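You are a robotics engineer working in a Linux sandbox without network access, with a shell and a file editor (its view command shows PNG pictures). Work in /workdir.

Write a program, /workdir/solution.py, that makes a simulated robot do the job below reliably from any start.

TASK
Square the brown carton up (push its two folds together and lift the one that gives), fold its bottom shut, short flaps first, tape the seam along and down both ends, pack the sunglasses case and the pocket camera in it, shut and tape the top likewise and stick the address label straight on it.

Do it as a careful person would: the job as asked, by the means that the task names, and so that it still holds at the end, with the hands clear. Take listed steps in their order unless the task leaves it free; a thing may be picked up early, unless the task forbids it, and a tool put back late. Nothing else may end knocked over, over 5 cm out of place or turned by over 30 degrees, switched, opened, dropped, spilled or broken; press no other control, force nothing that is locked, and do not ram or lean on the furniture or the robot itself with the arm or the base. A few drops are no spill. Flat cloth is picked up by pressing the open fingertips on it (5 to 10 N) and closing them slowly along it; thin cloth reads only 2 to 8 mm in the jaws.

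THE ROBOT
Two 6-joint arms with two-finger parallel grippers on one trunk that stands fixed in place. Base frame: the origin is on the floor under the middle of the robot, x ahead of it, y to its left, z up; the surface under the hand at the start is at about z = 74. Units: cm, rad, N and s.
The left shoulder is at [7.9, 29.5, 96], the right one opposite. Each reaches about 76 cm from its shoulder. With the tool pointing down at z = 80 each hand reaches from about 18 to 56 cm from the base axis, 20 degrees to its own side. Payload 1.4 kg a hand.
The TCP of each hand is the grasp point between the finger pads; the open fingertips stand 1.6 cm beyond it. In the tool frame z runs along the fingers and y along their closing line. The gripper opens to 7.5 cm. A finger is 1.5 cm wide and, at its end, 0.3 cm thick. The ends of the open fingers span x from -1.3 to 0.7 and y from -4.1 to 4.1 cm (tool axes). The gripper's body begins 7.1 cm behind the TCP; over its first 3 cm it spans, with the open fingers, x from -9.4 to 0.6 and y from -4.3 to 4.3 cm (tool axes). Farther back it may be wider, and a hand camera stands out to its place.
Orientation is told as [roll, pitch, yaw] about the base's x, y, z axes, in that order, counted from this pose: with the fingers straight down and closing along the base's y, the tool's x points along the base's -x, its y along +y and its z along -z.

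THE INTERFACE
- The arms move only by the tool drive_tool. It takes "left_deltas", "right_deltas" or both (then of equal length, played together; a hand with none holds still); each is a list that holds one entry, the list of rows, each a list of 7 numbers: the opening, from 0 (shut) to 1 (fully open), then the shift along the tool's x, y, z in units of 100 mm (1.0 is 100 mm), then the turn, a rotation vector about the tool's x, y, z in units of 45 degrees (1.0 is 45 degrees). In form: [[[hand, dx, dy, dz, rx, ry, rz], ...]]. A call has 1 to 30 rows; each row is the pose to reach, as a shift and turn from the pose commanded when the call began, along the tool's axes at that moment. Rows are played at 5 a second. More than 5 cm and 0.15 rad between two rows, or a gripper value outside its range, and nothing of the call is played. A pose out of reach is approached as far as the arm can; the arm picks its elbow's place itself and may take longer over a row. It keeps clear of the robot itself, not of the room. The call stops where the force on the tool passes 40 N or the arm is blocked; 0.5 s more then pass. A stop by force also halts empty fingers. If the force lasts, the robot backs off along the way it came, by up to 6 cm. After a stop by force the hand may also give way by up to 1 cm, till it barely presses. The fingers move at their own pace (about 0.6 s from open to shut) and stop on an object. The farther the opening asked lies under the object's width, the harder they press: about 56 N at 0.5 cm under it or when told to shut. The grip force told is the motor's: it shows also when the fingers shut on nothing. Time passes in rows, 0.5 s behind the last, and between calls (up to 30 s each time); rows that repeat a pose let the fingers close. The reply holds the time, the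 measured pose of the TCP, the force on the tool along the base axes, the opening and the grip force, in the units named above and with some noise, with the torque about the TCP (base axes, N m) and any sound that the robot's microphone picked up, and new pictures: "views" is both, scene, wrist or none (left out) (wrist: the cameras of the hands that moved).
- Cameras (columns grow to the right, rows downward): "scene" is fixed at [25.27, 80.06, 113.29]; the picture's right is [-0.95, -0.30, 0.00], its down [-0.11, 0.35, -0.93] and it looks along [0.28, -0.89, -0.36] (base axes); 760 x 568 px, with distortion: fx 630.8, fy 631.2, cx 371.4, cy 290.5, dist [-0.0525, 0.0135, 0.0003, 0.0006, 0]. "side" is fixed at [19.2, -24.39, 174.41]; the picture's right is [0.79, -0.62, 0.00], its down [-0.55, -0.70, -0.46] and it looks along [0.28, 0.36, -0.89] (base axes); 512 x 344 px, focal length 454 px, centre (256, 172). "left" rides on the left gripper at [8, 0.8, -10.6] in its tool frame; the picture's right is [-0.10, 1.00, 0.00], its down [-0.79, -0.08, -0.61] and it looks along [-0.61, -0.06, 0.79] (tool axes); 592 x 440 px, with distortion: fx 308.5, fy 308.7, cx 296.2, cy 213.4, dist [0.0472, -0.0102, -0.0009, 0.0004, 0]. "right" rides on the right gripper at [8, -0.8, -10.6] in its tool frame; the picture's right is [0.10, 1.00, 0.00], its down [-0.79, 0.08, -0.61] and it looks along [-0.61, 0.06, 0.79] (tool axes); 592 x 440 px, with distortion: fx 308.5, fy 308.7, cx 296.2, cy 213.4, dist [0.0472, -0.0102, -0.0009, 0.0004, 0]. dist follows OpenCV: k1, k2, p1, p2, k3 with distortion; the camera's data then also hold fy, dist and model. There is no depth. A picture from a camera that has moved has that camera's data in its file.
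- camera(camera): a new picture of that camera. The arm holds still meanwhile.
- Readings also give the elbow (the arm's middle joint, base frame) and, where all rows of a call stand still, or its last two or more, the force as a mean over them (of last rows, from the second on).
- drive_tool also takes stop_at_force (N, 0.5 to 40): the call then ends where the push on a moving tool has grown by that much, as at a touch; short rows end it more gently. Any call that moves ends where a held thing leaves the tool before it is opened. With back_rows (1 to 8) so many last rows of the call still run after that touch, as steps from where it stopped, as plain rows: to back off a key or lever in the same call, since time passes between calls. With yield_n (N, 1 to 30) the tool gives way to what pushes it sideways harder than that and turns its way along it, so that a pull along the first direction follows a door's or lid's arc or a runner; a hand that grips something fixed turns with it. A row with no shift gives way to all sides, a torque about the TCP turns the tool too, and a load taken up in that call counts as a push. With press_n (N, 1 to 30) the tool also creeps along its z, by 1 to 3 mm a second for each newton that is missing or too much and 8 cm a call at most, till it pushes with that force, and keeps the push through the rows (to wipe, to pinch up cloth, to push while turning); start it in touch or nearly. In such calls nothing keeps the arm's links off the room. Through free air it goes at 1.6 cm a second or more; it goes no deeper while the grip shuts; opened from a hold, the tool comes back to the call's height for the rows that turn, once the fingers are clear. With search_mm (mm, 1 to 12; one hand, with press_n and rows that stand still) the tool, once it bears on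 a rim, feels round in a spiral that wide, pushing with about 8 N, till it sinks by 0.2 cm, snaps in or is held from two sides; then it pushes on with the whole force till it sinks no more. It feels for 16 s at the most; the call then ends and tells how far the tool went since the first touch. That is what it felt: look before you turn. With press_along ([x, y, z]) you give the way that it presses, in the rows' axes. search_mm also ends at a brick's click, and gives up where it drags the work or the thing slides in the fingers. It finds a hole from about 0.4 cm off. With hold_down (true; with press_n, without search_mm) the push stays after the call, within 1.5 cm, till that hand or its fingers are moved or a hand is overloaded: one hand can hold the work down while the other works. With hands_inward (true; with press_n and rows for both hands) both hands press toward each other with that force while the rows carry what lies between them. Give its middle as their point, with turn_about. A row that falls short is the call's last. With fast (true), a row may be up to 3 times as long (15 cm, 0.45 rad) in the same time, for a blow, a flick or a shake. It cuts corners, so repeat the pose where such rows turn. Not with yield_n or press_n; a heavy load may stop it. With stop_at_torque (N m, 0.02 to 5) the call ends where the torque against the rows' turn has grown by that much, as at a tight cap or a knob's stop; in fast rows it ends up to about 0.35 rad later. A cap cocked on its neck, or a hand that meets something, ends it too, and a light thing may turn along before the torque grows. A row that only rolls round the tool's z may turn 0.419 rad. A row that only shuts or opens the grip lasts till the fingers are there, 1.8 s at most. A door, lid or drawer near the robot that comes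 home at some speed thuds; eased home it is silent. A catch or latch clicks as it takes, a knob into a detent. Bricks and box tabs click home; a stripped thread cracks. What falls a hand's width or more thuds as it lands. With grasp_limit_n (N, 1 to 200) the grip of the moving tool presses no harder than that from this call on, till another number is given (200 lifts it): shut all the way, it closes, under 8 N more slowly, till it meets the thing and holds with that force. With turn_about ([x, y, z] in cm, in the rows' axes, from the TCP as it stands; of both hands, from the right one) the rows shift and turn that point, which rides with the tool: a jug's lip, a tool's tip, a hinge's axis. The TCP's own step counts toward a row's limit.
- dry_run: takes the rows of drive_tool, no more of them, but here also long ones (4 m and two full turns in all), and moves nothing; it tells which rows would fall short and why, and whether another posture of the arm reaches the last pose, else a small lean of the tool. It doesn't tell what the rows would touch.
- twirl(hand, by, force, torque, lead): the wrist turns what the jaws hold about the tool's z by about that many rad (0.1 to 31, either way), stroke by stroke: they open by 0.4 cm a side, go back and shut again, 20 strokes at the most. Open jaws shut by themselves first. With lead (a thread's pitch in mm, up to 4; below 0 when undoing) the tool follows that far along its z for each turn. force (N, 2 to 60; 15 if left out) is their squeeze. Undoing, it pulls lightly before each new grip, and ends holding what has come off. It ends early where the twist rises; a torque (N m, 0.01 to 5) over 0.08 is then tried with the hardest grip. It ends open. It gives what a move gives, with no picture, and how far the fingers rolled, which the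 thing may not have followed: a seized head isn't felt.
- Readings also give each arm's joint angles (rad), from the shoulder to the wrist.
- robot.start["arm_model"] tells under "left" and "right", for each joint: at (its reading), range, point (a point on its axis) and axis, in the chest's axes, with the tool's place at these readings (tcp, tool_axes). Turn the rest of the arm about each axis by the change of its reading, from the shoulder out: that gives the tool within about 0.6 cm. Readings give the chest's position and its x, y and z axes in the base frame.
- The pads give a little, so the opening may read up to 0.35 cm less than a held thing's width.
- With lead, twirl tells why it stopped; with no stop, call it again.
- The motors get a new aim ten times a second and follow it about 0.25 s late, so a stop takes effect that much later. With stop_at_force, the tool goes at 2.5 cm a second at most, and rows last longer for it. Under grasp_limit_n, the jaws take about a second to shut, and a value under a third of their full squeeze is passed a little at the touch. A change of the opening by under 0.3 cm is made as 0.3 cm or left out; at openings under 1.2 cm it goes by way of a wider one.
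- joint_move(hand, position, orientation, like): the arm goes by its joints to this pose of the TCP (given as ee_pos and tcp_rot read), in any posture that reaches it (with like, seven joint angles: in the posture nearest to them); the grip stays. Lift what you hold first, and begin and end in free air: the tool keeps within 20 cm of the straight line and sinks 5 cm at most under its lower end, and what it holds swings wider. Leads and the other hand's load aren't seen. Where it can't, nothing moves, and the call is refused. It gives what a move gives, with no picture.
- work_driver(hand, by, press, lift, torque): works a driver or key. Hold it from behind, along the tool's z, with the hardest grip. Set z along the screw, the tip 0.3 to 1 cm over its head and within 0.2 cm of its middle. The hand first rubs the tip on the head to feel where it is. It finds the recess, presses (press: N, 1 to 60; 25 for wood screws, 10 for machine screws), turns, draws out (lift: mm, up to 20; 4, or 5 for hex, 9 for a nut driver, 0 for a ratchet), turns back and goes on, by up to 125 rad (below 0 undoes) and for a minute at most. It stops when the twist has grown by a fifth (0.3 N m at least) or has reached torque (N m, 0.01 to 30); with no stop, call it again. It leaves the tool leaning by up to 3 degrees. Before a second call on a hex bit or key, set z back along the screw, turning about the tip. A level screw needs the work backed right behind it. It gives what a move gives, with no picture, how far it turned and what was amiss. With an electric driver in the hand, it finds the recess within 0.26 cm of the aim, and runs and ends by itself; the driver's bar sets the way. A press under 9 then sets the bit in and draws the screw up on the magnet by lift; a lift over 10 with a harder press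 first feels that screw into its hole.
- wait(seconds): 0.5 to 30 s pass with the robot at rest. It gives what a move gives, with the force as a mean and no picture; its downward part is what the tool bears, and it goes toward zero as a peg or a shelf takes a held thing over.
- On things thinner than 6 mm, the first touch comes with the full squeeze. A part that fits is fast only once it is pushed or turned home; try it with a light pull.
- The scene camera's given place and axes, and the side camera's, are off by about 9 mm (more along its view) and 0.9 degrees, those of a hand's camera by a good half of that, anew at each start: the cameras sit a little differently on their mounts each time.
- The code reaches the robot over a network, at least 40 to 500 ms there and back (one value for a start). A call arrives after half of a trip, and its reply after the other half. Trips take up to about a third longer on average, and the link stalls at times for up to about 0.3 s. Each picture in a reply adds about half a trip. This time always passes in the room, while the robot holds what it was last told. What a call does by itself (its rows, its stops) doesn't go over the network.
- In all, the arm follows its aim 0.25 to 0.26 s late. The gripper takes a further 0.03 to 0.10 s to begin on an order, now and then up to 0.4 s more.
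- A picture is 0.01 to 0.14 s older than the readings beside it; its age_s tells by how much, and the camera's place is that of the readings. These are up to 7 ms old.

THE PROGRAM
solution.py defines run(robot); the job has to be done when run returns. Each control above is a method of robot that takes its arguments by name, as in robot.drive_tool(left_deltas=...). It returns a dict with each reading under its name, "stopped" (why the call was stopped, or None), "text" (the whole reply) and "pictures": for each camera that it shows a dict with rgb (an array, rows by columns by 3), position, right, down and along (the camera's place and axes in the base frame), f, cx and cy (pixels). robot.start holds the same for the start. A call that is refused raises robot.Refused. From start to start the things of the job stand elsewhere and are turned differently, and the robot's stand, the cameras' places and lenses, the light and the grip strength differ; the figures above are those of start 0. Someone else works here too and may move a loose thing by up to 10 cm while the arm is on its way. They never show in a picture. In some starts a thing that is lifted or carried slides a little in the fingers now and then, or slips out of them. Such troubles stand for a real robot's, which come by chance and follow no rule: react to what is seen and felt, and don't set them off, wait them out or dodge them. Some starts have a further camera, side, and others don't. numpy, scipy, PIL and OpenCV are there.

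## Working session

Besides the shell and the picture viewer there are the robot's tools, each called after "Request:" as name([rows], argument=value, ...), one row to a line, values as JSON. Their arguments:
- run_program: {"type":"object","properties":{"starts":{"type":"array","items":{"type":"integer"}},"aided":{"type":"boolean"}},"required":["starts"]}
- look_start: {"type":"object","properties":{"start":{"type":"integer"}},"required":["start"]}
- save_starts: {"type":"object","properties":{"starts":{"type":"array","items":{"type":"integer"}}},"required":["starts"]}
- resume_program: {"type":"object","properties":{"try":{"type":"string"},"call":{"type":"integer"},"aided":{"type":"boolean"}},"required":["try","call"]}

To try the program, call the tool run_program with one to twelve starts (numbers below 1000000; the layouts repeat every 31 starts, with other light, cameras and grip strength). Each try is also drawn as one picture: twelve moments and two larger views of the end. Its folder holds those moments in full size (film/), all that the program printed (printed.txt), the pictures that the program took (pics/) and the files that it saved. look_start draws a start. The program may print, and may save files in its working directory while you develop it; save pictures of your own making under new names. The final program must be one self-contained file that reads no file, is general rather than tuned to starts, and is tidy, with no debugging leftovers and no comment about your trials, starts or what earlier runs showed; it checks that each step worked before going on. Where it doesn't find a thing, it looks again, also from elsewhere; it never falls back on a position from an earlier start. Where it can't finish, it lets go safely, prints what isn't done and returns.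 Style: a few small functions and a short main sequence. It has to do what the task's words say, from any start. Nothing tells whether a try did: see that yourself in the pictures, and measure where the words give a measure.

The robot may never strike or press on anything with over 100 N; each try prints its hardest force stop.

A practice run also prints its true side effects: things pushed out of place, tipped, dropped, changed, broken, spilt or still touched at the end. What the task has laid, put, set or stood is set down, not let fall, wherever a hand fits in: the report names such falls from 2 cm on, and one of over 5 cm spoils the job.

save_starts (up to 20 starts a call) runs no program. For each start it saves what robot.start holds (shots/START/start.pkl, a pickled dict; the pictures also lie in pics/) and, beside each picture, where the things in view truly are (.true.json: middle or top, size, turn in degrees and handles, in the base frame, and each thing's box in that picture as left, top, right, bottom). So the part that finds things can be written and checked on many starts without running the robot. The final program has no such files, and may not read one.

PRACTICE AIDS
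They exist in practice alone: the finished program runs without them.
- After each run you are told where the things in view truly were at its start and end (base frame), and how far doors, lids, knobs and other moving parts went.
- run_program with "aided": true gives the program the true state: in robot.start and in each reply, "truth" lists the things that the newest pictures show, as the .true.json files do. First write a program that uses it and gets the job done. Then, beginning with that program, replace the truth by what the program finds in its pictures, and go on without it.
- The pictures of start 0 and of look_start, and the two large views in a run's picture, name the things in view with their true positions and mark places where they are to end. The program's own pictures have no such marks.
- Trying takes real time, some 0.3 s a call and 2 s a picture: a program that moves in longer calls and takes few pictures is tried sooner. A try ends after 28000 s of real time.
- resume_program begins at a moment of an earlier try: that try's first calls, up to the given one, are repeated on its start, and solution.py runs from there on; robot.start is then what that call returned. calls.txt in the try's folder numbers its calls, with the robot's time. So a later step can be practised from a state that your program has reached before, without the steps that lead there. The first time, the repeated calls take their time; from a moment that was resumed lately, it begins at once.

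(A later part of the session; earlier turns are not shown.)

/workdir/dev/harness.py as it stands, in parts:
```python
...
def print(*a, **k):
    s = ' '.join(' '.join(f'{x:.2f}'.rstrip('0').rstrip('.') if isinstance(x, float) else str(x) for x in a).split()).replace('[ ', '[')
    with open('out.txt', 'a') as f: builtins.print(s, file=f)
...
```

```bash
cd /workdir; cat src/b_things.py src/c_steps.py
```

```text
# ---------------------------------------------------------------- the things

LONG, SHORT, HIGH, FLAP, BOARD = 20.0, 14.0, 10.1, 7.0, 0.35    # the carton
CARTON = vec(SHORT / 2 + BOARD, LONG / 2 + BOARD, HIGH / 2 + BOARD)
TAPING_YAW = -42.0


# ---------------------------------------------------------------- making up the carton

def rest_way(hand, swing=-40, lean=22):
    """Where a hand waits: swung in, with its camera on the work, or swung out of the other's way."""
    azimuth = swing * hand.side
    return Way(shoulder(hand.side) + turn(Z, azimuth) @ vec(22, 0, 2 + 0.4 * lean), tool(azimuth, lean), WIDE)


def resting(hand):
    return norm(hand.way.p - rest_way(hand).p) < 1


def above(hand, way, height):
    """A way raised to a height, and leaning out or in as far as the arm's reach needs there."""
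    way = way.shifted(max(0, height - way.p[2]) * Z).pushing(ZERO)
    axis = np.cross(unit((way.p - shoulder(hand.side)) * (1, 1, 0)), Z)
    options = [(way._replace(R=turn(axis, angle) @ way.R),) for angle in sorted(range(-40, 70, 5), key=abs)]
    return easiest(options, lambda raised: hand.ease([raised]))[0]


def withdraw(job, *hands, height=103):
    job.rig.move({hand: above(hand, hand.way, height) for hand in hands})
    job.rig.travel({hand: rest_way(hand) for hand in job.rig.hands if hand in hands or hand.aside})
    for hand in job.rig.hands:
        hand.aside = False


def approach(job, goals, height=103):
    """Bring hands over their goals and down to them, a resting hand making room."""
    plans = {hand: above(hand, way, height) for hand, way in goals.items()}
    for hand in job.rig.hands:
        hand.aside = hand not in goals and (hand.aside or resting(hand))
        if hand.aside:
            plans[hand] = rest_way(hand, 15)
    job.rig.travel(plans)
    job.rig.move(goals, hold=1, steer=0.8)


def fold_ways(job, flat):
    """Each hand's shut fingertips on the table at its fold, leaning so as to clear what stands beside it."""
    def way(hand, x, lean, out):
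        fold = LONG / 2 if hand.side > 0 else -LONG / 2 - SHORT
        return Way(flat.at(x, fold), flat.R @ turn(Y, -out) @ turn(X, -hand.side * lean) @ DOWN, 0)

    def best(hand, x):
        def ease(lean, out):
            low = way(hand, x, lean, out)
            high = low.shifted(flat.R @ vec(0, 7, 13)) if hand.side < 0 else low
            return hand.ease([low.shifted(0.7 * hand.side * flat.R[:, 1]), high], job.blocks())
        option = easiest([(lean, out) for lean in (19, 14) for out in (10, 20, 30, 38)], ease)
        return ease(*option), way(hand, x, *option)
    places = (-1, -3, 1, -4.5, 3, -7, -9)
    left, right = ({x: best(hand, x) for x in places} for hand in job.rig.hands)
    pairs = [(a, b) for b in places[:5] for a in places if abs(a - b) <= 4.5]
    a, b = easiest(sorted(pairs, key=lambda pair: abs(pair[0] - pair[1])), lambda a, b: min(left[a][0], right[b][0]))
    return {job.rig.left: left[a][1], job.rig.right: right[b][1]}


def meet_folds(job, flat, height):
    """Feel for the table, then close in on the folds with the right fingertip level with its crease."""
    rig, left, right = job.rig, job.rig.left, job.rig.right
    across, ways = flat.R[:, 1], fold_ways(job, flat)
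    beside = {hand: way.shifted(0.9 * hand.side * across) for hand, way in ways.items()}
    approach(job, {hand: way.shifted(2.5 * Z) for hand, way in beside.items()}, 92)
    rig.move({hand: way.shifted(-0.9 * Z) for hand, way in beside.items()}, step=1, hold=2)
    ways = {hand: way.shifted((hand.p[2] - TABLE) * Z) for hand, way in ways.items()}
    for ahead in (-0.9, -0.6, -0.3, 0, 0.3):
        rig.move({left: ways[left].shifted(-ahead * across).pushing(-2 * across - 4 * Z),
                  right: ways[right].shifted(ahead * across + height * Z).pushing(across)}, step=0.4, hold=1)
        right.bias = right.bias + 0.9 * right.miss()
    return ways[left]._replace(p=left.p), ways[right]._replace(p=right.p)


def open_fold(job, flat, height, force):
    """Push the folds together and lift the right one. Tells "open", "locked" or "slipped"."""
    rig, left, right = job.rig, job.rig.left, job.rig.right
    low, fold = meet_folds(job, flat, height)

    def push(angle, newtons, slide=0.0):
        top = fold.shifted(flat.R @ vec(0, 13.3 - 13.3 * cosd(angle) - slide, 13.3 * max(0, sind(angle) - 0.035)))
        foot = low.shifted(flat.R @ vec(0, -slide, min(slide, 1)))
        line = newtons * unit(top.p - foot.p)
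        rig.move({left: foot.pushing(line * (1, 1, 0) - (0 if slide else 4) * Z), right: top.pushing(-line)}, step=0.7, hold=1)
        job.note("push", angle, newtons, norm(left.p - right.p))
        return norm(left.p - right.p)
    span = push(0, 7)
    outcome = "slipped"
    if span > norm(low.p - fold.p) - 2.5 and all(push(13, newtons) > span - 3 for newtons in (8, 14, force)):
        push(20, 13), push(28, 11)
        outcome = "open" if push(40, 7) < span - 1.0 else "locked"
    if outcome == "open":
        for angle, newtons, slide in ((52, 6, 0), (66, 4, 0), (72, 4, 1), (80, 3, 5), (88, 3, 10)):
            push(angle, newtons, slide)
    else:
        push(4, 3)
        rig.move({hand: hand.way.pushing(ZERO).shifted(3 * Z + 0.5 * hand.side * flat.R[:, 1]) for hand in rig.hands})
        withdraw(job, left, right)
    return outcome


def crease_walls(job, flat):
    """Bend the opened walls past square, so that they spring back to it."""
    rig, left, right = job.rig, job.rig.left, job.rig.right
    tube = flat.moved(y=flat.local(left.p)[1] - LONG / 2 - 0.3)
    x = tube.local(right.p)[0]
    feet = [(Way(left.way.p, flat.R @ turn(Y, -out) @ turn(X, -48) @ DOWN, 0, -3 * flat.R[:, 1]),) for out in (0, 10, 20)]
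    foot, = easiest(feet, lambda way: left.ease([way]))
    R = turn(flat.R[:, 0], 12) @ right.way.R

    def wall(angle, force):
        slope = turn(X, -angle)
        return Way(tube.at(x, -LONG / 2, BOARD) + tube.R @ slope @ vec(0, -12.5, -0.4), R, 0, force * tube.R @ slope @ Z)
    left.move(foot)
    for angle in (100, 112, 125, 135):
        right.move(wall(angle, 4), step=1, hold=1, steer=0.5)
        job.note("crease", angle)
    right.move(wall(138, 6))
    rig.call("wait", seconds=20)
    job.note("crease", 138)
    rig.move({right: [wall(120, 0), wall(100, 0), wall(80, 0).shifted(tube.R @ vec(0, -1.5, 2))],
              left: [foot, foot, foot.pushing(ZERO).shifted(tube.R @ vec(0, 3, 2))]}, step=1.5)
    left.move(above(left, left.way.shifted(tube.R @ vec(0, 2, 0)), 88))
    withdraw(job, left, right)
    return tube


def square_up(job):
    height, force = 0.5, 20
    for _ in range(6):
        flat = job.find_flat()
        outcome = open_fold(job, flat, height, force)
        job.note(outcome)
        if outcome == "open":
            job.carton = crease_walls(job, flat)
            return
        height, force = (height + 0.2, min(force + 2, 24)) if outcome == "locked" else (height - 0.25, force)
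    raise Trouble("the carton's fold did not give")


def flap_grip(spot, lean, along=0.0, tilt=90.0):
    """The far long flap of an upright carton (tilt 90), or the upper one of a lying carton (0), in the jaws."""
    R = spot.R @ turn(Y, tilt - 90)
    return Way(spot.p + R @ vec(SHORT / 2 + BOARD / 2, along, HIGH / 2 + FLAP - 3), R @ tool(90, lean))


def stand_up(job, spot, foot):
    """Take the lying carton by its upper flap and stand it on a spot. foot: its lower end's length."""
    hand, tube = job.rig.right, job.find_lying()
    middle = tube.moved(z=SHORT / 2 + BOARD)

    def path(lean, along, first):
        ways = [flap_grip(middle, lean, along, 0)._replace(R=flap_grip(middle, lean, along, first).R)]
        for tilt in np.linspace(first, 90, 5):
            share = (tilt - first) / (90 - first)
            x, y, _ = tube.p + share * (spot.p - tube.p)
            z = TABLE + (HIGH / 2 + foot) * sind(tilt) + (SHORT / 2 + BOARD) * cosd(tilt) + 2 * min(1, 4 * share)
            ways.append(flap_grip(level(x, y, z, tube.yaw + share * (spot.yaw - tube.yaw)), lean, along, tilt))
        ways[1] = ways[1]._replace(p=ways[0].p + 3.5 * Z)
        return [ways[0].shifted(-5 * ways[0].R[:, 2])] + ways
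    options = [(lean, along, first) for first in (15, 25, 35) for lean in (40, 30, 50, 60) for along in (0, -3, 3)]
    before, start, lifted, *ways = path(*easiest(options, lambda *option: hand.ease(path(*option), [DECK])))
    approach(job, {hand: before.jaws(5.5)})
    hand.move(start, step=2, hold=1)
    job.note("at flap")
    hand.move(start.jaws(1.8), lifted.jaws(0), step=1, hold=3, grasp_limit_n=25)
    job.note("pinched")
    hand.move(*ways, step=2.5, hold=1, steer=0.8)
    job.note("upright")
    hand.move(ways[-1].shifted(-2.3 * Z), step=1, hold=1)
    hand.set_jaws(3)
    hand.move(hand.way.shifted(-5 * hand.way.R[:, 2]))
    withdraw(job, hand)
    job.carton = spot.moved(z=foot + HIGH)


def bend_short_flap(job, end, start, goal):
    """Pinch a short flap and bend it. Inward it ends between the long ones, which keeps the carton square."""
    box, sense = job.find_upright(), np.sign(goal)

    def way(angle, reach, lean, out):
        hinge = box.at(0, end * LONG / 2)
        return Way(hinge + box.R @ turn(X, end * angle) @ vec(-1.5, 0, reach), box.R @ turn(X, end * lean) @ tool(0, out))

    def path(out):
        first = start + 15 * sense
        bends = [(angle, 4.5, angle) for angle in (*np.linspace(first, goal, 5)[1:], 0.57 * goal)]
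        return [way(*w, out) for w in ((start, 10, first + 7 * sense), (start, 4.5, first), (start + 12 * sense, 4.5, first), *bends, (0.54 * goal, 11, 0.54 * goal))]
    hands = job.rig.hands[::-int(end * np.sign(start + goal))]
    hand, out = easiest([(hand, out) for out in (28, 20, 36, 10) for hand in hands], lambda hand, out: hand.ease(path(out), job.blocks()))
    over, down, pinch, *bend, back, free = path(out)
    approach(job, {hand: over.jaws(4.5)})
    hand.move(down, step=2, hold=1)
    hand.move(pinch.jaws(0), hold=3, grasp_limit_n=20)
    job.note("pinched", hand.name, out)
    hand.move(*bend, hold=1)
    job.note("bent")
    hand.move(back)
    hand.set_jaws(3)
    hand.move(free)
    withdraw(job, hand)


def on_flap(hinge, inward, angle, reach, force, gap=0.6):
    """The point on the outer face of a flap that is folded by an angle, and a push against it there."""
    along, outward = cosd(angle) * Z + sind(angle) * inward, sind(angle) * Z - cosd(angle) * inward
    return hinge + reach * along + gap * outward, -force * outward


def push_flaps(job, steps):
    """Fold two facing flaps in step, pushing harder on one that lags, and give the creases time to set."""
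    rig = job.rig
    extra = dict.fromkeys(rig.hands, 0.0)
    for plans in steps + steps[-1:] * 2:
        rig.move({hand: way.pushing(way.push + extra[hand] * unit(way.push)) for hand, way in plans.items()}, step=1, steer=0.4)
        extra = {hand: np.clip(extra[hand] + 2 * (hand.lag() - 0.3), -2, 6) for hand in rig.hands}
        job.note("flaps", *extra.values())
    rig.call("wait", seconds=30)
    job.note("pressed")


def fold_short_flaps(job):
    for end in (1, -1):
        bend_short_flap(job, end, 0, 62)
    rig, box = job.rig, job.find_upright()

    def ways(angle, reach, force, gap=0.6, lean=None):
        plans = {}
        for hand in rig.hands:
            p, push = on_flap(box.at(0, hand.side * LONG / 2), -hand.side * box.R[:, 1], angle, reach, force, gap)
            plans[hand] = Way(p, box.R @ tool(-90 * hand.side, lean or 48 - angle / 10), 4.5, push)
        return plans
    approach(job, ways(10, 5.5, 0, 3.5))
    push_flaps(job, [ways(angle, np.interp(angle, (40, 100), (5.5, 4.8)), 2.5 + angle / 50) for angle in (20, 40, 60, 80, 100, 115, 130)] + [ways(140, 4.8, 8)])
    for plans in (ways(100, 4.8, 0, lean=34), ways(45, 4.8, 0, 2, 34), ways(10, 9, 0, 2, 34)):
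        rig.move(plans, step=1.5)
    withdraw(job, *rig.hands)


def drag_to(job, spot, near_enough=1.5):
    """Slide the open carton to a spot by one of its long flaps."""
    hand, box = job.rig.right, job.find_upright()
    goal = spot.moved(z=box.p[2] - TABLE)
    if norm(goal.p - box.p) < near_enough and abs(goal.yaw - box.yaw) < 7:
        return

    def path(back, lean):
        start, end = (flap_grip(frame.moved(-back, 0, -HIGH / 2), lean, -2) for frame in (box, goal))
        return [start.shifted(5 * Z), start, end.shifted(0.2 * Z), end.shifted(5 * Z)]
    options = itertools.product((0, SHORT + BOARD), (35, 45, 55, 25, 15))
    over, start, end, free = path(*easiest(options, lambda *option: hand.ease(path(*option), [DECK])))
    approach(job, {hand: over.jaws(5)})
    hand.move(start, step=2, hold=1)
    hand.set_jaws(0, grasp_limit_n=20)
    hand.move(end, step=2, hold=1)
    hand.set_jaws(3.5)
    hand.move(free)
    withdraw(job, hand)
    job.carton = goal


def fold_long_flaps(job):
    rig, box = job.rig, job.find_upright()
    axes = {rig.left: box.R @ tool(0, 50), rig.right: box.R @ tool(125, 50, -20)}

    def ways(angle, reach, force, gap=0.6):
        plans = {}
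        for hand in rig.hands:
            hinge = box.at(-hand.side * SHORT / 2, hand.side * np.interp(angle, (68, 92), (0, 1.5)), BOARD / 2)
            p, push = on_flap(hinge, hand.side * box.R[:, 0], angle, reach, force, gap)
            plans[hand] = Way(p, axes[hand], 0, push)
        return plans
    approach(job, ways(0, 5.7, 0, 3.5))
    push_flaps(job, [ways(angle, 5.7, min(8, 3 + angle / 8)) for angle in (5, 20, 32, 44, 56, 68, 80)] + [ways(92, 5.7, 11)])
    for plans in (ways(70, 5.7, 2), ways(50, 6, 0, 1), ways(40, 8, 0, 3)):
        rig.move(plans, step=1.5)
    withdraw(job, *rig.hands)



def on_short_wall(hand, middle, R, force=0.0, gap=0.0):
    inward = -hand.side * middle.R[:, 1]
    return Way(middle.p - (LONG / 2 + BOARD + gap) * inward, R, 0, force * inward)


def carry_between(job, places, axes, force):
    """Clamp the carton's short walls between two fingertips and take the point midway through the places."""
    rig, gap = job.rig, 0.0

    def held(k, **options):
        return {hand: on_short_wall(hand, places[k], axes[hand][k], **options) for hand in rig.hands}
    approach(job, held(0, gap=2.8))
    for _ in range(2):
        rig.move(held(0, force=force, gap=gap), step=1, hold=2)
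        gap += (norm(rig.left.p - rig.right.p) - norm(rig.left.way.p - rig.right.way.p)) / 2
        job.note("held", gap)
    for k in range(1, len(places)):
        rig.move(held(k, force=force, gap=gap), step=1.2, hold=1, steer=0.4)
        job.note("carried")
    rig.move(held(-1, gap=2.8), step=1)
    withdraw(job, *rig.hands)


def turn_back(job):
    """Slide the shut carton round until it faces the robot again."""
    start, end = job.find_upright().moved(z=-HIGH / 2), job.spot.at(4, 2)
    places = [level(*(start.p + share * (end - start.p))[:2], start.p[2], (1 - share) * start.yaw) for share in np.linspace(0, 1, 5)]

    def ease(hand, R):
        return min(hand.ease([on_short_wall(hand, place, R, gap=gap) for gap in (1.5, 2.8)], [(place, CARTON), DECK]) for place in places[::4])
    axes = {hand: [max((tool(-azimuth * hand.side, lean, roll) for azimuth in (60, 75, 90, 105) for lean in (35, 45, 55) for roll in range(-90, 91, 30)),
                       key=lambda R: ease(hand, R))] * len(places) for hand in job.rig.hands}
    carry_between(job, places, axes, 3)
    job.carton = places[-1].moved(z=HIGH / 2)


def lay_on_side(job):
    """Lift the carton by its near side, so that it swings over, and lay it down with its open end toward the robot."""
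    start, hands = job.find_upright().moved(-4.5, 0, -HIGH / 2 - 1), job.rig.hands
    shares, heights = (0, 0.2, 0.45, 0.75, 1, 1, 1), TABLE + vec(start.p[2] - TABLE, 13.5, 16, 18, 18.5, 14.5, 11.6)

    def plan(dx, dy):
        end = job.spot.at(dx, dy)
        places = [level(*(start.p + share * (end - start.p))[:2], z, (1 - share) * start.yaw) for share, z in zip(shares, heights)]

        def rolled(hand, lean):
            return [turn(Y, 60 * share - lean) @ turn(X, -45 * hand.side) @ DOWN for share in shares]

        def ease(hand, axes):
            return hand.ease([on_short_wall(hand, place, R, gap=2.8) for place, R in zip(places, axes)], job.blocks() + [DECK])
        axes = {hand: easiest([(rolled(hand, lean),) for lean in (50, 60, 40, 68)], lambda axes: ease(hand, axes))[0] for hand in hands}
        return places, axes, min(ease(hand, axes[hand]) for hand in hands)
    places, axes, _ = easiest((plan(dx, dy) for dy in (3, 0, 7, 11) for dx in (7, 4, 1)), lambda places, axes, ease: ease)
    carry_between(job, places, axes, 7)
    job.carton = level(*(places[-1].p + X)[:2], TABLE, 0)
```

```bash
cd /workdir; cat dev/harness.py dev/x8.py dev/x9.py dev/mk dev/viz.py dev/m.py dev/col.py; for s in 3 15 26; do echo == $s; tail -5 runs/059_start$s/out.txt | cut -c1-200; ls runs/059_start$s/pics | wc -l; done
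```

```text
# ======== dev harness
import builtins, pickle, base64, traceback
np.set_printoptions(precision=1, suppress=True, linewidth=250)
RESUME = None
QUIET = ()
def print(*a, **k):
    s = ' '.join(' '.join(f'{x:.2f}'.rstrip('0').rstrip('.') if isinstance(x, float) else str(x) for x in a).split()).replace('[ ', '[')
    with open('out.txt', 'a') as f: builtins.print(s, file=f)
def enc(o):
    if isinstance(o, tuple) and hasattr(o, '_fields'): return ('@', type(o).__name__, [enc(x) for x in o])
    if isinstance(o, dict): return {k: enc(v) for k, v in o.items()}
    if isinstance(o, (list, tuple)): return type(o)(enc(x) for x in o)
    return o
def dec(o):
    if isinstance(o, tuple) and len(o) == 3 and isinstance(o[0], str) and o[0] == '@': return globals()[o[1]](*[dec(x) for x in o[2]])
    if isinstance(o, dict): return {k: dec(v) for k, v in o.items()}
    if isinstance(o, (list, tuple)): return type(o)(dec(x) for x in o)
    return o
_call = Rig.call
def call(self, name, **kw):
    r = _call(self, name, **kw); self.n += 1
    self.T.update({t['name']: t for t in r.get('truth') or []}); self.fresh = {t['name'] for t in r.get('truth') or []}
    if r.get('stopped') or 'out of reach' in r['text']: print(f'[{self.n}] STOP', r.get('stopped'), [l[:150] for l in r['text'].split('\n') if 'out of reach' in l])
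    if r.get('heard') and r['heard'] != 'rip': print(f'[{self.n}] heard', r['heard'])
    if 'left_ee_pos' in r: self.last = r
    if not MOCK:
        with open('replies.pkl', 'ab') as f: pickle.dump((self.n, {k: v for k, v in r.items() if k != 'pictures'}), f)
        job = self.job
        with open('state.pkl', 'ab') as f: pickle.dump((self.n, enc(dict(T=self.T, hands=[{k: v for k, v in vars(h).items() if k != 'rig'} for h in self.hands], job={k: v for k, v in vars(job).items() if k not in ('rig', 'pictures')}))), f)
    return r
Rig.call = call; Rig.n = 0; Rig.last = {}; Rig.fresh = (); Rig.T = {}; MOCK = False
def brief(T):
    c = T.get('brown carton'); o = []
    if c: o.append(f"C{c['centre']}y{c['yaw']:.0f}t{c['tilt']}".replace(' ', ''))
    for n, t in sorted(T.items()):
        if 'now' in t and abs(t['now']) > 0.5 and n.split()[2:] not in (['back', 'wall'], ['right', 'wall']): o.append(''.join(w[0] for w in n.split()[2:]) + f"={t['now']:.0f}")
    return ' '.join(o)
def note(self, tag, *a):
    g = self.rig
    if MOCK or tag in QUIET: return
    if tag == 'roll': return print(f'[{g.n}]', *a, gunerr(g), brief(g.T).split()[0], 'RIP' * ('rip' in (g.last.get('heard') or '')))
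    print(f'[{g.n}]', tag, *a, *[f"{h.name[0].upper()}{h.p}e{h.way.p - h.p}" + (f'w{h.opening}' if h.way.grip == 0 and h.opening > 0.05 else '') for h in g.hands if not (resting(h) or h.aside)], gunerr(g), brief(g.T), 'RIP' * ('rip' in (g.last.get('heard') or '')))
def gunerr(g):
    h = g.left
    if norm(h.point) < 10 or 'blue tape gun' not in g.fresh: return ''
    return f"g{np.array(g.T['blue tape gun']['centre']) - (h.p - h.R @ GUN_AXES @ ROLLER)}"
def wall(T, k): return np.array(T['brown carton' + k]['centre'])
class TrueJob:
    note = note
    def __init__(s, robot):
        s.rig = Rig(robot); s.rig.job = s; s.rig.T = {t['name']: t for t in robot.start.get('truth') or []}
        if RESUME:
            s.rig.n, st = pickle.loads(base64.b64decode(RESUME)); st = dec(st); s.rig.T = {**st['T'], **s.rig.T}; vars(s).update(st['job'])
            for h, d in zip(s.rig.hands, st['hands']): vars(h).update(d)
            s.spots()
    def thing(s, k, z=TABLE, turn_by=90):
        t = s.rig.T[k]; return level(*t['centre'][:2], z, t['yaw'] + turn_by)
    def survey(s):
        s.rig.travel({h: above(h, h.way, 103) for h in s.rig.hands})
        for swing, lean in ((20, 12), (-10, 12), (-40, 12), (-40, 22)):
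            s.rig.travel({h: rest_way(h, swing, lean) for h in s.rig.hands}); s.snap('left', 'right')
        s.snap('scene')
        s.gun = s.gun_home = s.thing('blue tape gun', 78.1, 0); s.case = s.thing('sunglasses case', 77.1); s.camera = s.thing('pocket camera', 76.9); s.label = s.thing('address label', 82.7)
        s.tray = s.case.moved(4.5, 0, -2.5); s.edge = EDGES[LAYOUT(s)]; s.packed = []
        s.spots()
    def spots(s):
        s.spot, s.tape_spot = s.free_spot(0), s.free_spot(TAPING_YAW); print('spots', s.spot.p, s.tape_spot.p)
    def is_free(s, b, from_edge, from_tray):
        pts = np.array([[*b.at(i * 7.3, j * 10.3, 0.6), 0] for i in np.linspace(-1, 1, 7) for j in np.linspace(-1, 1, 9)])
        return b.p[0] >= s.edge + from_edge and clearance(pts, [(s.tray, vec(16.5, 8.5, 0.6))]) > from_tray
    def free_spot(s, yaw):
        x = max(36, s.edge + 8.5) if yaw == 0 else max(38.5, s.edge + 10.5)
        for y in np.arange(0, 20, 0.5):
            b = level(x, y, TABLE, yaw)
            if s.is_free(b, 0, 2.5): break
        return b
    def blocks(s, but=None):
        B = [(s.tray, vec(16.5, 8.5, 0.6)), (s.label.moved(2.9, 0, -3.8), vec(5.4, 5.9, 3.75)), (s.label.moved(-2.85, 0, -0.15), vec(0.35, 4.8, 0.1))] + [(s.label, vec(5.7, 3.8, 0.1))] * (len(s.packed) < 2)
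        if 'case' not in s.packed + [but]: B.append((s.case, vec(2.6, 7, 1.9)))
        if 'camera' not in s.packed + [but]: B.append((s.camera, vec(2.8, 4.8, 1.7)))
        if s.gun is not None: B += [*[(Frame(s.gun.at(4.1, 1), turn(Z, a)), vec(4.9, 2.7, 2.9)) for a in (0, 60, 120)], (s.gun.moved(-9.3, -1.7), vec(6, 1.1, 1.7)), (s.gun.moved(11, -3.5), vec(4.3, 2.8, 2.9))]
        return B
    def find_flat(s):
        T = s.rig.T
        if 'brown carton' in T: return s.thing('brown carton')
        w = T['brown carton back wall']; return level(*w['centre'][:2], TABLE, heading(-np.array(w['axis']))).moved(y=14)
    def find_gun(s):
        if MOCK: return s.gun
        s.gun = s.thing('blue tape gun', 78.1, 0); return s.gun
    def find_item(s, name):
        if not MOCK: setattr(s, name, s.thing({'case': 'sunglasses case', 'camera': 'pocket camera'}[name], 77))
        return getattr(s, name)
    def lab(s):
        t = s.rig.T['address label']; return f"{t['centre']} y{t['yaw']} t{t['tilt']} {t.get('foot_top_z')}"
    def find_label(s):
        s.snap('left', 'right')
        if not MOCK: s.label = s.thing('address label', 82.7)
        return s.label
    def find_hanging_label(s, hand, guess):
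        s.snap(hand.name)
        return guess
    def snap(s, *names):
        for c in names: s.rig.call('camera', camera=c)
    def find_lying(s):
        if MOCK: return s.carton
        s.snap('left', 'right'); T = s.rig.T; c = (wall(T, '') + wall(T, ' back wall')) / 2
        return level(*c[:2], TABLE, wrap(T['brown carton']['yaw'] + 90, 180))
    def find_upright(s):
        if MOCK: return s.carton
        s.snap('left', 'right'); T = s.rig.T; a, b = wall(T, ' left wall'), wall(T, ' right wall'); c = (a + b) / 2
        return level(*c[:2], c[2] + HIGH / 2, wrap(heading(a - b) - 90, 180))
EDGES = dict(enumerate([29.3, 24, 22, 24, 29.3, 26, 28, 30, 35, 28, 34.3, 29.3, 28.3, 30, 29.3, 24, 27, 29, 29.5, 22, 26, 29.8, 18, 30.5, 23, 23, 24, 26, 26, 17.5, 30]))
def LAYOUT(job):
    c = job.case.p[:2]; return int(np.argmin([norm(c - k) for k in CASES]))
def run(robot):
    job = TrueJob(robot)
    try: experiment(job)
    except Exception: print(traceback.format_exc()[-700:])
def step(job, f, *a):
    f(job, *a); job.note('== ' + f.__name__)
CASES = [[64.2, -14.2], [37.5, -25.2], [41.4, -30.4], [43.6, -20.8], [47.9, -11.4], [48.9, -18.1], [39.1, -29.9], [50.4, -27.0], [49.9, -12.2], [58.1, -26.8], [56.9, -15.1], [55.7, -19.3], [44.8, -17.8], [47.8, -21.8], [50.3, -18.1], [49.8, -32.9], [36.1, -36.8], [41.4, -28.2], [45.6, -34.1], [42.2, -23.8], [47.6, -28.4], [54.8, -18.7], [41.8, -22.9], [56.6, -16.9], [49.4, -22.3], [52.4, -28.2], [39.4, -20.2], [38.5, -19.0], [37.7, -19.9], [37.4, -23.5], [55.3, -28.4]]
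def experiment(job):
    job.survey(); rig = job.rig
    flat = job.find_flat(); c = flat.at(0, -7)
    rng = np.random.default_rng(1)
    for hand in rig.hands:
        rig.travel({hand.other: rest_way(hand.other, 25)})
        ways = []
        while len(ways) < 26:
            az, slant, d, roll = rng.uniform(-180, 180), rng.uniform(15, 68), rng.uniform(34, 52), rng.uniform(-1, 1) * (100 if rng.random() < 0.6 else 20)
            A = tool(az, slant, roll); R = A @ turn(Y, 17)
            w = Way(c - d * A[:, 2] + R @ vec(-8, 0, 12.2), R, WIDE)
            B = hand.balls(w)
            if hand.joints(w)[1] > 8 and (B[:, 2] - B[:, 3]).min() > 90 and (B[:, 0] + B[:, 3]).max() < 64 and gap_between(B, hand.other.balls(hand.other.way)) > 10 and w.p[0] > 20: ways.append(w)
        while ways:
            q = hand.joints(hand.way)[0]; k = int(np.argmin([norm(hand.joints(w)[0] - q) for w in ways])); w = ways.pop(k)
            if MOCK and LAYOUT(job) == 3: builtins.print(hand.joints(w)[0].round(), w.p.round())
            rig.move({hand: w}, by_joints=True, hold=4); job.snap(hand.name)
        rig.travel({hand: rest_way(hand)})
def experiment(job):
    steps = [(square_up,), (stand_up, lambda: job.spot, lambda: FLAP), (fold_short_flaps,), (drag_to, lambda: job.tape_spot), (fold_long_flaps,), (shift_gun, lambda: parking_place(job)), (tape_seam,),
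             (turn_back,), (lay_on_side,), (stand_up, lambda: job.spot, lambda: 0.5), (drag_to, lambda: packing_spot(job)), (pack_both,), (drag_to, lambda: job.spot, lambda: 3), (fold_short_flaps,),
             (drag_to, lambda: job.tape_spot), (fold_long_flaps,), (tape_seam,), (shift_gun, lambda: job.gun_home), (stick_label,)]
    if not RESUME: job.survey(); job.done = 0
    while job.done < len(steps):
        f, *a = steps[job.done]; job.done += 1
        step(job, f, *[x() for x in a])
    job.snap('left', 'right')
#!/usr/bin/env python3
# mk exp.py [run_prefix call]  -> solution.py (dev build)
import sys,glob,pickle,base64
s=''.join(open(f).read() for f in sorted(glob.glob('/workdir/src/*.py')))+open('/workdir/dev/harness.py').read()
if len(sys.argv)>2:
    f=open(sorted(glob.glob(f'/workdir/runs/{sys.argv[2]}*'))[-1]+'/state.pkl','rb')
    while True:
        st=pickle.load(f)
        if st[0]==int(sys.argv[3]): break
    s=s.replace('RESUME = None','RESUME = '+repr(base64.b64encode(pickle.dumps(st)).decode()))
open('/workdir/solution.py','w').write(s+open('/workdir/dev/'+sys.argv[1]).read())
import json,pickle,numpy as np,cv2
from lib0 import *
def loadpic(path):
    c=json.load(open(path.replace('.png','.json'))); c['rgb']=cv2.imread(path)[:,:,::-1].copy(); return c
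def proj(c,P):
    P=np.asarray(P,float); d=P-np.array(c['position'])
    z=d@np.array(c['along']); x=d@np.array(c['right'])/z; y=d@np.array(c['down'])/z
    k=c.get('dist',[0]*5); r2=x*x+y*y; f=1+k[0]*r2+k[1]*r2*r2
    xd=x*f+2*k[2]*x*y+k[3]*(r2+2*x*x); yd=y*f+k[2]*(r2+2*y*y)+2*k[3]*x*y
    return np.stack([c['f']*xd+c['cx'],c.get('fy',c['f'])*yd+c['cy']],-1)
def ortho(c,o,u,v,ur,vr,s=30):
    U,V=np.meshgrid(np.arange(ur[0]*s,ur[1]*s)/s,np.arange(vr[0]*s,vr[1]*s)/s)
    px=proj(c,np.array(o)+U[...,None]*np.array(u)+V[...,None]*np.array(v)).astype(np.float32)
    im=cv2.remap(c['rgb'],px[...,0],px[...,1],cv2.INTER_CUBIC)
    return im
def grid(im,ur,vr,s=30,d=2):
    o=im.copy()
    for a in range(int(np.ceil(ur[0]/d))*d,ur[1],d):
        cv2.line(o,(int((a-ur[0])*s),0),(int((a-ur[0])*s),im.shape[0]),(255,0,0) if a==0 else (0,255,255),1)
    for a in range(int(np.ceil(vr[0]/d))*d,vr[1],d):
        cv2.line(o,(0,int((a-vr[0])*s)),(im.shape[1],int((a-vr[0])*s)),(255,0,0) if a==0 else (0,255,255),1)
    im=cv2.addWeighted(im,0.7,o,0.3,0)
    for a in range(int(np.ceil(ur[0]/d))*d,ur[1],d): cv2.putText(im,str(a),(int((a-ur[0])*s),12),0,0.4,(255,255,0),1)
    for a in range(int(np.ceil(vr[0]/d))*d,vr[1],d): cv2.putText(im,str(a),(0,int((a-vr[0])*s)),0,0.4,(255,255,0),1)
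    return im
def gam(im,g=0.6): return (255*(im/255.)**g).astype(np.uint8)
def save(name,im): cv2.imwrite(name,im[:,:,::-1])
import sys,glob; sys.path.insert(0,'/workdir/dev'); import col, numpy as np
_M={}; exec(''.join(open(f).read() for f in sorted(glob.glob('/workdir/src/*.py'))),_M); globals().update({k:v for k,v in _M.items() if k[0]!='_'})
np.set_printoptions(precision=1, suppress=True, linewidth=250)
def margin(side,p,R): return arm_joints(side,p-R@FINGERTIP,R)
import numpy as np, json, glob, pickle
exec(open('/workdir/dev/lib0.py').read().split('class Rig')[0])
SG = {'left': 1, 'right': -1}
LO = np.array([-2.583, -1.536, 0.035, -1.536, 0.035, -2.059]); HI = np.array([3.019, 2.059, 3.054, 1.536, 3.107, 2.059])
def ik(h, p, R):
    s = SG[h]; W = p + R @ [-4.4, 0, -16.6] - [6, 30 * s, 96]
    az = np.arctan2(W[1], W[0]); M = rodr(Z, -az) @ R @ R0
    pit = np.arctan2(M[0, 2], M[2, 2]); b = -np.arcsin(np.clip(M[1, 2], -1, 1)); c = np.arctan2(M[1, 0], M[1, 1])
    r = np.hypot(W[0], W[1]) - 2 + 7.4 * np.sin(pit); z = W[2] + 7.4 * np.cos(pit)
    cb = (r * r + z * z - 26.4 ** 2 - 25.23 ** 2) / (2 * 26.4 * 25.23); e = np.arccos(np.clip(cb, -1, 1))
    q2 = np.arctan2(r, z) - np.arctan2(25.23 * np.sin(e), 26.4 + 25.23 * np.cos(e)); q3 = e + 0.2402
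    q = np.array([-s * az, q2, q3, pit + np.pi - q2 - q3, s * b + np.pi / 2, s * c])
    m = min(np.minimum(q - LO, HI - q).min(), (51.63 - np.hypot(r, z)) / 10)
    return q, m
def seg(a, b, r, n):
    return np.c_[np.linspace(a, b, n), np.full(n, r)]
def hand(s, w):
    o = [seg([-4.45, 0, -10], [-4.45, 0, -19], 3.0, 4), seg([1, 0.8 * s, -10], [8, 0.8 * s, -11], 0.8, 5), [[8.4, 0.8 * s, -11.2, 1.8]]]
    for y in (-1, 1):
        yy = y * max(3.0, 1.3 + w / 2)
        o += [seg([-8, yy, -7], [-0.8, yy, -7], 1.7, 4), seg([-0.35, y * (w / 2 + 0.15), 1.1], [-0.5, y * (w / 2 + 0.7), -5], 0.7, 6), seg([-0.9, y * (w / 2 + 0.2), 0.8], [-8.4, y * (w / 2 + 0.7), -5.4], 0.7, 8)]
    return np.vstack(o + [seg([-8, 0, -7], [-0.8, 0, -7], 1.7, 4)])
def put(S, p, R): return np.c_[S[:, :3] @ R.T + p, S[:, 3]]
_H = {}
def arm(h, p, R, w=0.0):
    s = SG[h]; q, m = ik(h, p, R); A = rodr(Z, -s * q[0]); o = np.array([6, 30 * s, 96.])
    d = lambda a: A @ [np.sin(a), 0, np.cos(a)]
    sh = o + 2 * A[:, 0]; el = sh + 26.4 * d(q[1]); j4 = el + 25.23 * d(q[1] + q[2] - 0.2402); pit = q[1] + q[2] + q[3]; W = j4 + 7.4 * d(pit)
    k = j4 - 22 * d(q[1] + q[2])
    if (s, w) not in _H: _H[s, w] = hand(s, w)
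    return np.vstack([put(_H[s, w], p, R), seg(sh, el, 3.8, 7), seg(k, j4, 3.3, 8), seg(W + 4 * d(pit - np.pi / 2), W + 8 * d(pit - np.pi / 2), 3.2, 2), [[*(j4 + 4 * d(pit - np.pi / 2) + 2 * d(pit)), 3.0]]]), m
GUN = np.vstack([seg([0, 0, -1.5], [0, 0, 1.5], 1.3, 3), seg([-1, 1.8, -1.7], [-1, 1.8, 1.7], 1.1, 3), seg([-2, 0.5, -2.2], [-6, 2, -2.2], 1.0, 3), seg([-18.5, 3.4, 0], [-28.3, 3.4, 0], 1.8, 6), [[-10.1, 6.1, 0, 2.9]]] +
                [[[-10.1 + 3.7 * np.cos(a), 6.1 + 3.7 * np.sin(a), w, 1.7]] for a in np.arange(0, 6.28, 0.6) for w in (-1.3, 1.3)])
def gap(A, B):
    return (np.linalg.norm(A[:, None, :3] - B[None, :, :3], axis=2) - A[:, None, 3] - B[None, :, 3]).min()
def box_gap(A, c, Q, half):
    d = np.abs((A[:, :3] - c) @ Q) - half
    return (np.linalg.norm(np.maximum(d, 0), axis=1) + np.minimum(d.max(1), 0) - A[:, 3]).min()
def gun_frame(t, beta):
    t = unit(t); b = np.radians(beta); u = -np.cos(b) * t - np.sin(b) * Z; v = -np.sin(b) * t + np.cos(b) * Z
    return np.column_stack([u, v, np.cross(u, v)])
def gun_tool(alpha, ug=-7.0, deep=0.8):
    R = rot(Y, -alpha) @ R0
    return np.array([ug - 14.2, 3.4, 0.0]) + deep * R[:, 2], R @ rot(Z, 180)
def layout(n):
    T = {}
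    for f in glob.glob(f'/workdir/shots/{n}/pics/*.true.json'):
        for t in json.load(open(f))['things']: T[t['name']] = t
    return T
def scene(n):
    T = layout(n)
    if 'brown carton' in T: c = np.array(T['brown carton']['centre']); yaw = T['brown carton']['yaw'] + 90
    else:
        w = T['brown carton back wall']; yaw = np.degrees(np.arctan2(-w['axis'][1], -w['axis'][0])); c = np.array(w['centre']) + rot(Z, yaw) @ [0, 14, 0]
    c[2] = 0; Q = rot(Z, yaw); P = lambda k: np.array([*T[k]['centre'][:2], 0.])
    A = rot(Z, T['sunglasses case']['yaw'] + 90); a = A[:, 0]
    B = {'tray': (P('sunglasses case') + 3.5 * a + 74.6 * Z, A, np.array([16.5, 8.5, 0.6])), 'case': (P('sunglasses case') + 77.1 * Z, A, np.array([2.6, 7, 1.9])),
         'cam': (P('pocket camera') + 76.9 * Z, A, np.array([2.8, 4.8, 1.7])), 'feeder': (P('address label') + 1.2 * a + 79 * Z, A, np.array([7.2, 6, 3.8]))}
    return dict(c=c, Q=Q, yaw=yaw, B=B, T=T)
== 3
spots [36. 1.5 74. ] [38.5 3.5 74. ]
[56] STOP None ["left hand out of reach, approached as far as the arm can: row 2 (row 2: the arm would meet the robot's body; short by 2.7 cm and 0.087 rad)"]
[58] STOP None ["left hand out of reach, approached as far as the arm can: row 1 (row 1: the arm would meet the robot's body; short by 2.6 cm and 0.087 rad)"]
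[68] STOP None ['left hand out of reach, approached as far as the arm can: row 6 (row 6: joint 4 at its end (1 is at the shoulder); short by 1.2 cm and 0.035 rad)']
Traceback (most recent call last): File "solution.py", line 1203, in run try: experiment(job) ~~~~~~~~~~^^^^^ File "solution.py", line 1225, in experiment rig.travel({hand: rest_way(hand)}) ~~~~~~~~~~
78
== 15
spots [36. 0. 74.] [38.5 0. 74. ]
130
== 26
[40] STOP None ["left hand out of reach, approached as far as the arm can: row 1 (row 1: the arm would meet the robot's body; short by 2.8 cm and 0.087 rad)"]
[46] STOP None ['left hand out of reach, approached as far as the arm can: row 3 (row 3: joint 4 at its end (1 is at the shoulder); short by 0.5 cm and 0.052 rad)']
[48] STOP None ['left hand out of reach, approached as far as the arm can: row 1 (row 1: joint 4 at its end (1 is at the shoulder); short by 1.1 cm and 0.07 rad)']
[50] STOP None ['left hand out of reach, approached as far as the arm can: row 3 (row 3: joint 4 at its end (1 is at the shoulder); short by 1.1 cm and 0.052 rad)']
[54] STOP None ['left hand out of reach, approached as far as the arm can: row 6 (row 6: joint 4 at its end (1 is at the shoulder); short by 1.8 cm and 0.105 rad)']
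130
```

```bash
cd /workdir; cat dev/mont.py; ls runs/059_start26/pics | head -20; cat runs/059_start26/pics/020_left.json 2>/dev/null | head -c 900; ls runs/059_start26/pics/*.png | awk 'NR%6==4' | head -12 | xargs python3 dev/mont.py tmp/m.png 4 400
```

```text
import sys,glob
from PIL import Image,ImageDraw
# usage: mont.py out cols width files...
out,cols,w=sys.argv[1],int(sys.argv[2]),int(sys.argv[3]); fs=sys.argv[4:]
h=int(w*0.747); rows=(len(fs)+cols-1)//cols
W=Image.new('RGB',(cols*w,rows*h))
for i,f in enumerate(fs):
    im=Image.open(f).convert('RGB'); s=min(w/im.width,h/im.height); im=im.resize((int(im.width*s),int(im.height*s)),Image.LANCZOS)
    ImageDraw.Draw(im).text((4,4),f.split('/')[-1],fill=(255,255,0))
    W.paste(im,((i%cols)*w,(i//cols)*h))
W.save(out,quality=90)
000_left.json
000_left.png
000_right.json
000_right.png
000_scene.json
000_scene.png
000_side.json
000_side.png
003_left.json
003_left.png
004_right.json
004_right.png
007_left.json
007_left.png
008_right.json
008_right.png
010_left.json
010_left.png
011_right.json
011_right.png
```

View /workdir/tmp/m.png

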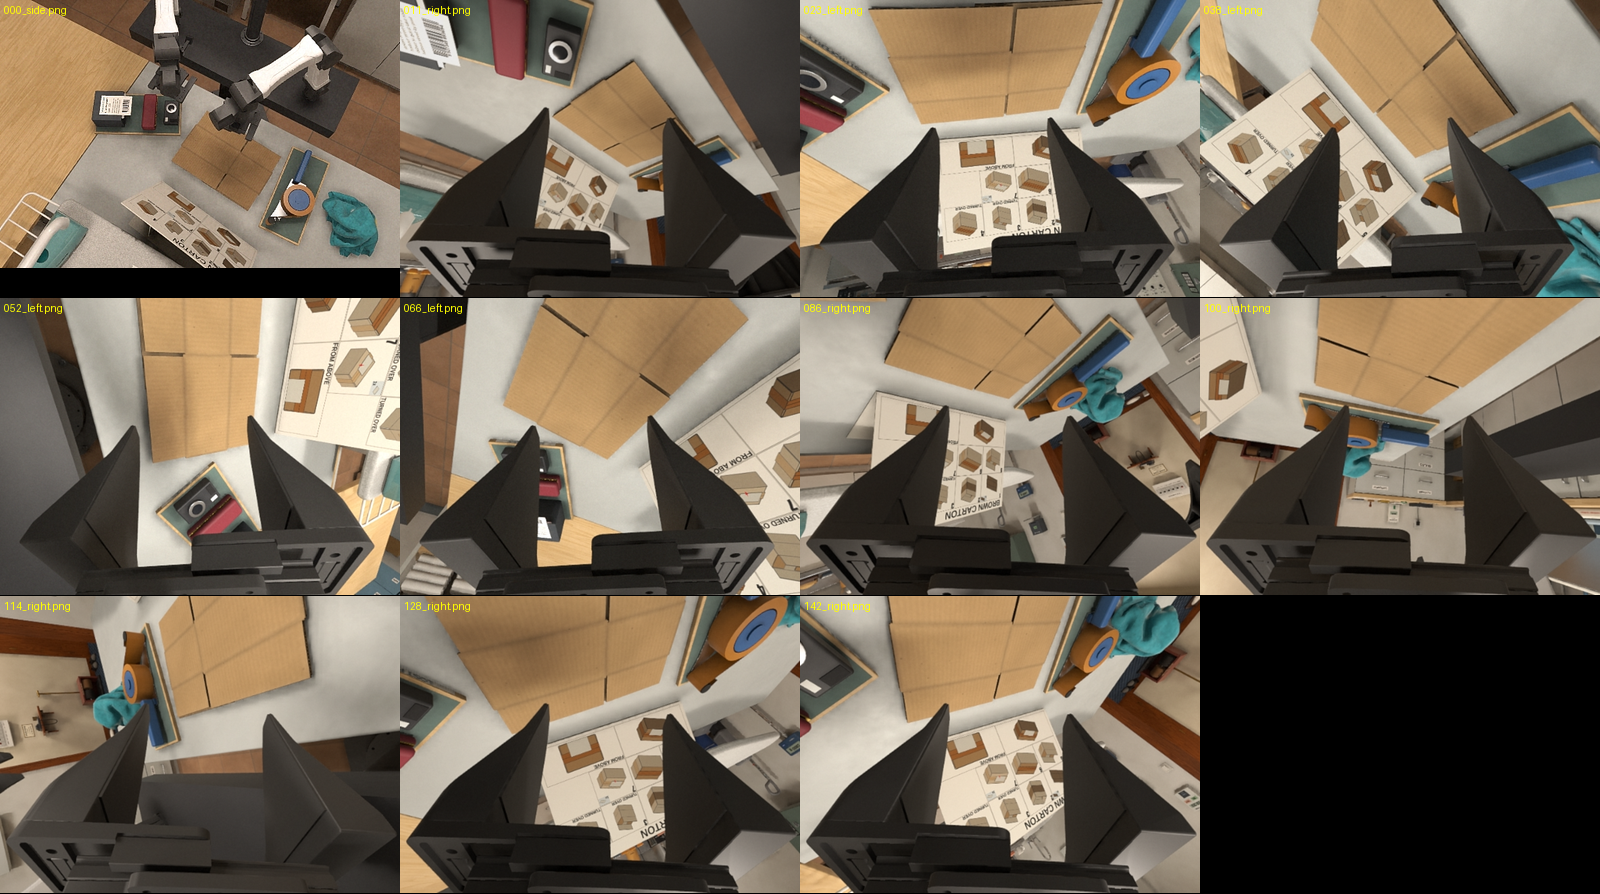

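```bash
cd /workdir
cat runs/059_start26/pics/023_left.json; echo; python3 - <<'E'
import pickle,json
f=open('/workdir/runs/059_start26/replies.pkl','rb')
R=[]
while True:
    try: R.append(pickle.load(f))
    except EOFError: break
n,r=R[21]; print(n,{k:v for k,v in r.items() if k not in('truth','text')})
n,r=R[22]; print(n,{k:v for k,v in r.items() if k not in('truth',)})
for t in r['truth']: print(json.dumps(t)[:260])
s=pickle.load(open('/workdir/shots/26/start.pkl','rb'))
print(s.keys()); print({k:v for k,v in s['pictures']['left'].items() if k!='rgb'}); print(s['arm_model']['left'])
E
```

```text
{"position": [12.58, 10.92, 107.59], "right": [0.1009, 0.9816, 0.1619], "down": [0.4887, -0.1907, 0.8514], "along": [0.8666, -0.0069, -0.499], "f": 308.5, "cx": 296.2, "cy": 213.4, "fy": 308.7, "dist": [0.0472, -0.0102, -0.0009, 0.0004, 0], "model": "radial", "age_s": 0.099}
22 {'stopped': None, 'clock': 23.1, 'left_ee_pos': [20.48, 8.04, 99.92], 'left_tcp_rot': [0.037, -0.522, 0.225], 'left_contact_force': [0.8, -1.0, 0.3], 'left_mean force': [0.64, -0.92, 0.66], 'left_torque': [-0.01, 0.0, -0.01], 'left_gripper_width': 7.5, 'left_grip_force': 0.0, 'left_joint angles': [1.159, -0.075, 0.0, 1.824, 1.326, 2.089, 1.375], 'left_elbow': [5.99, 30.0, 122.29], 'right_ee_pos': [25.26, -38.76, 108.25], 'right_tcp_rot': [-0.007, -0.386, -0.436], 'right_contact_force': [-0.3, 0.2, -0.3], 'right_mean force': [0.34, 0.55, -0.01], 'right_torque': [-0.02, -0.02, 0.0], 'right_gripper_width': 7.5, 'right_grip_force': 0.1, 'right_joint angles': [-0.421, -0.325, 0.0, 1.677, 1.403, 1.583, 0.014], 'right_elbow': [0.22, -27.39, 121.0], "left joints allow a turn about the tool's z of": [3.665, -0.524], 'chest position': [-0.01, 0.01, 96.0], 'chest axes': [[1.0, 0.0, 0.0], [0.0, 1.0, 0.0], [0.0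, 0.0, 1.0]]}
23 {'stopped': None, 'text': 'taken', 'taken': ''}
{"name": "brown carton", "centre": [41.0, 21.0, 74.2], "size": [20.0, 10.1, 0.4], "yaw": -94.0, "tilt": 0, "foot_top_z": [74.0, 74.3]}
{"name": "sunglasses case", "centre": [39.4, -20.2, 77.1], "size": [14.0, 5.2, 3.8], "yaw": -152.0, "tilt": 0, "foot_top_z": [75.2, 79.0]}
{"name": "brown carton inside", "top": [36.5, 21.3, 81.3], "size": [18.8, 12.8], "yaw": -94.0}
{"name": "pocket camera", "centre": [35.4, -12.9, 76.9], "size": [9.6, 5.6, 3.4], "yaw": -152.0, "tilt": 0, "foot_top_z": [75.2, 78.6]}
{"name": "address label", "centre": [45.0, -30.6, 82.7], "size": [7.6, 11.4, 0.0], "yaw": -152.0, "tilt": 0, "foot_top_z": [82.6, 82.8]}
{"name": "brown carton back bottom flap", "centre": [31.4, 7.6, 75.1], "handles": [[28.5, 4.6, 75.1]], "moves": "turns", "axis": [-0.07, -1.0, 0.0], "pivot": [35.0, 7.4, 75.1], "now": 0.0, "shut_open": [90.0, 0.0]}
{"name": "brown carton right bottom flap", "centre": [31.6, 4.6, 74.4], "handles": [[29.0, 7.0, 74.3]], "moves": "turns", "axis": [0.07, 1.0, -0.03], "pivot": [35.2, 4.4, 74.4], "now": -0.0, "shut_open": [90.0, 0.0]}
{"name": "brown carton front bottom flap", "centre": [32.3, 21.6, 74.2], "handles": [[29.8, 25.0, 74.2]], "moves": "turns", "axis": [0.07, 1.0, 0.0], "pivot": [35.9, 21.4, 74.2], "now": 0.0, "shut_open": [90.0, 0.0]}
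{"name": "brown carton back wall", "centre": [40.0, 7.1, 75.1], "moves": "turns", "axis": [-1.0, 0.07, 0.0], "pivot": [39.3, -2.9, 74.9], "now": 178.0, "shut_open": [90.0, 0.0]}
{"name": "brown carton left bottom flap", "centre": [32.9, 24.6, 74.8], "handles": [[30.1, 22.5, 74.9]], "moves": "turns", "axis": [-0.07, -1.0, 0.03], "pivot": [36.5, 24.3, 74.8], "now": 0.0, "shut_open": [90.0, 0.0]}
{"name": "brown carton right wall", "centre": [39.8, 4.0, 74.4], "moves": "turns", "axis": [-1.0, 0.07, 0.0], "pivot": [40.3, 11.0, 74.3], "now": 2.0, "shut_open": [90.0, 0.0]}
{"name": "brown carton left wall", "centre": [41.2, 24.0, 74.8], "moves": "turns", "axis": [-1.0, 0.07, 0.0], "pivot": [40.7, 17.0, 74.9], "now": 2.0, "shut_open": [90.0, 0.0]}
{"name": "brown carton back top flap", "centre": [48.6, 6.5, 75.1], "handles": [[51.4, 6.3, 75.1]], "moves": "turns", "axis": [0.07, 1.0, 0.0], "pivot": [45.1, 6.7, 75.1], "now": 0.0, "shut_open": [90.0, 0.0]}
{"name": "label feeder", "centre": [46.3, -32.9, 78.9], "size": [12.0, 11.8, 7.5], "yaw": -152.0, "tilt": 0, "foot_top_z": [75.2, 82.7]}
{"name": "brown carton right top flap", "centre": [48.0, 3.5, 74.4], "handles": [[50.8, 3.3, 74.4]], "moves": "turns", "axis": [-0.07, -1.0, 0.03], "pivot": [44.5, 3.7, 74.4], "now": -0.0, "shut_open": [90.0, 0.0]}
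{"name": "brown carton front top flap", "centre": [49.6, 20.4, 74.2], "handles": [[52.3, 20.3, 74.2]], "moves": "turns", "axis": [-0.07, -1.0, 0.0], "pivot": [46.0, 20.7, 74.2], "now": 0.0, "shut_open": [90.0, 0.0]}
dict_keys(['stopped', 'text', 'clock', 'left_ee_pos', 'left_tcp_rot', 'left_contact_force', 'left_torque', 'left_gripper_width', 'left_grip_force', 'left_joint angles', 'left_elbow', 'right_ee_pos', 'right_tcp_rot', 'right_contact_force', 'right_torque', 'right_gripper_width', 'right_grip_force', 'right_joint angles', 'right_elbow', 'chest position', 'chest axes', 'pictures', 'arm_model'])
{'position': array([ 22.86,  13.57, 107.59]), 'right': array([ 0.1   ,  0.995 , -0.0054]), 'down': array([ 0.7876, -0.0758,  0.6116]), 'along': array([ 0.6081, -0.0653, -0.7911]), 'f': 308.5, 'cx': 296.2, 'cy': 213.4, 'fy': 308.7, 'dist': array([ 0.0472, -0.0102, -0.0009,  0.0004,  0.    ]), 'model': 'radial', 'age_s': 0.106}
{'at': [0.53355, 0.25621, 0.0, 1.5783, 1.30428, 1.56521, 0.5311], 'range': [[-2.58309, 3.01942], [-1.53589, 2.05949], [0.0, 0.0], [0.03491, 3.05433], [-1.53589, 1.53589], [0.03491, 3.10669], [-2.05949, 2.05949]], 'point': [[6.0, 30.0, -4.09], [7.72, 28.98, 0.0], [7.72, 28.98, 0.0], [13.48, 25.58, 25.54], [35.19, 12.75, 24.95], [38.61, 10.73, 17.56], [35.21, 12.72, 14.02]], 'axis': [[0.0, 0.0, -1.0], [0.5086, 0.861, 0.0], [0.0, 0.0, 0.0], [0.5086, 0.861, 0.0], [0.5086, 0.861, 0.0], [0.861, -0.5086, 0.0028], [0.0004, 0.0063, 1.0]], 'slides': [False, False, False, False, False, False, False], 'tcp': [30.8, 12.65, 0.92], 'tool_axes': [[-1.0, 0.0025, 0.0004], [0.0025, 1.0, -0.0062], [-0.0004, -0.0063, -1.0]]}
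```

```bash
cd /workdir; python3 dev/mont.py tmp/m.png 8 230 $(for i in $(seq 0 30); do echo shots/$i/pics/000_left.png; done)
```

```text
(no output)
```

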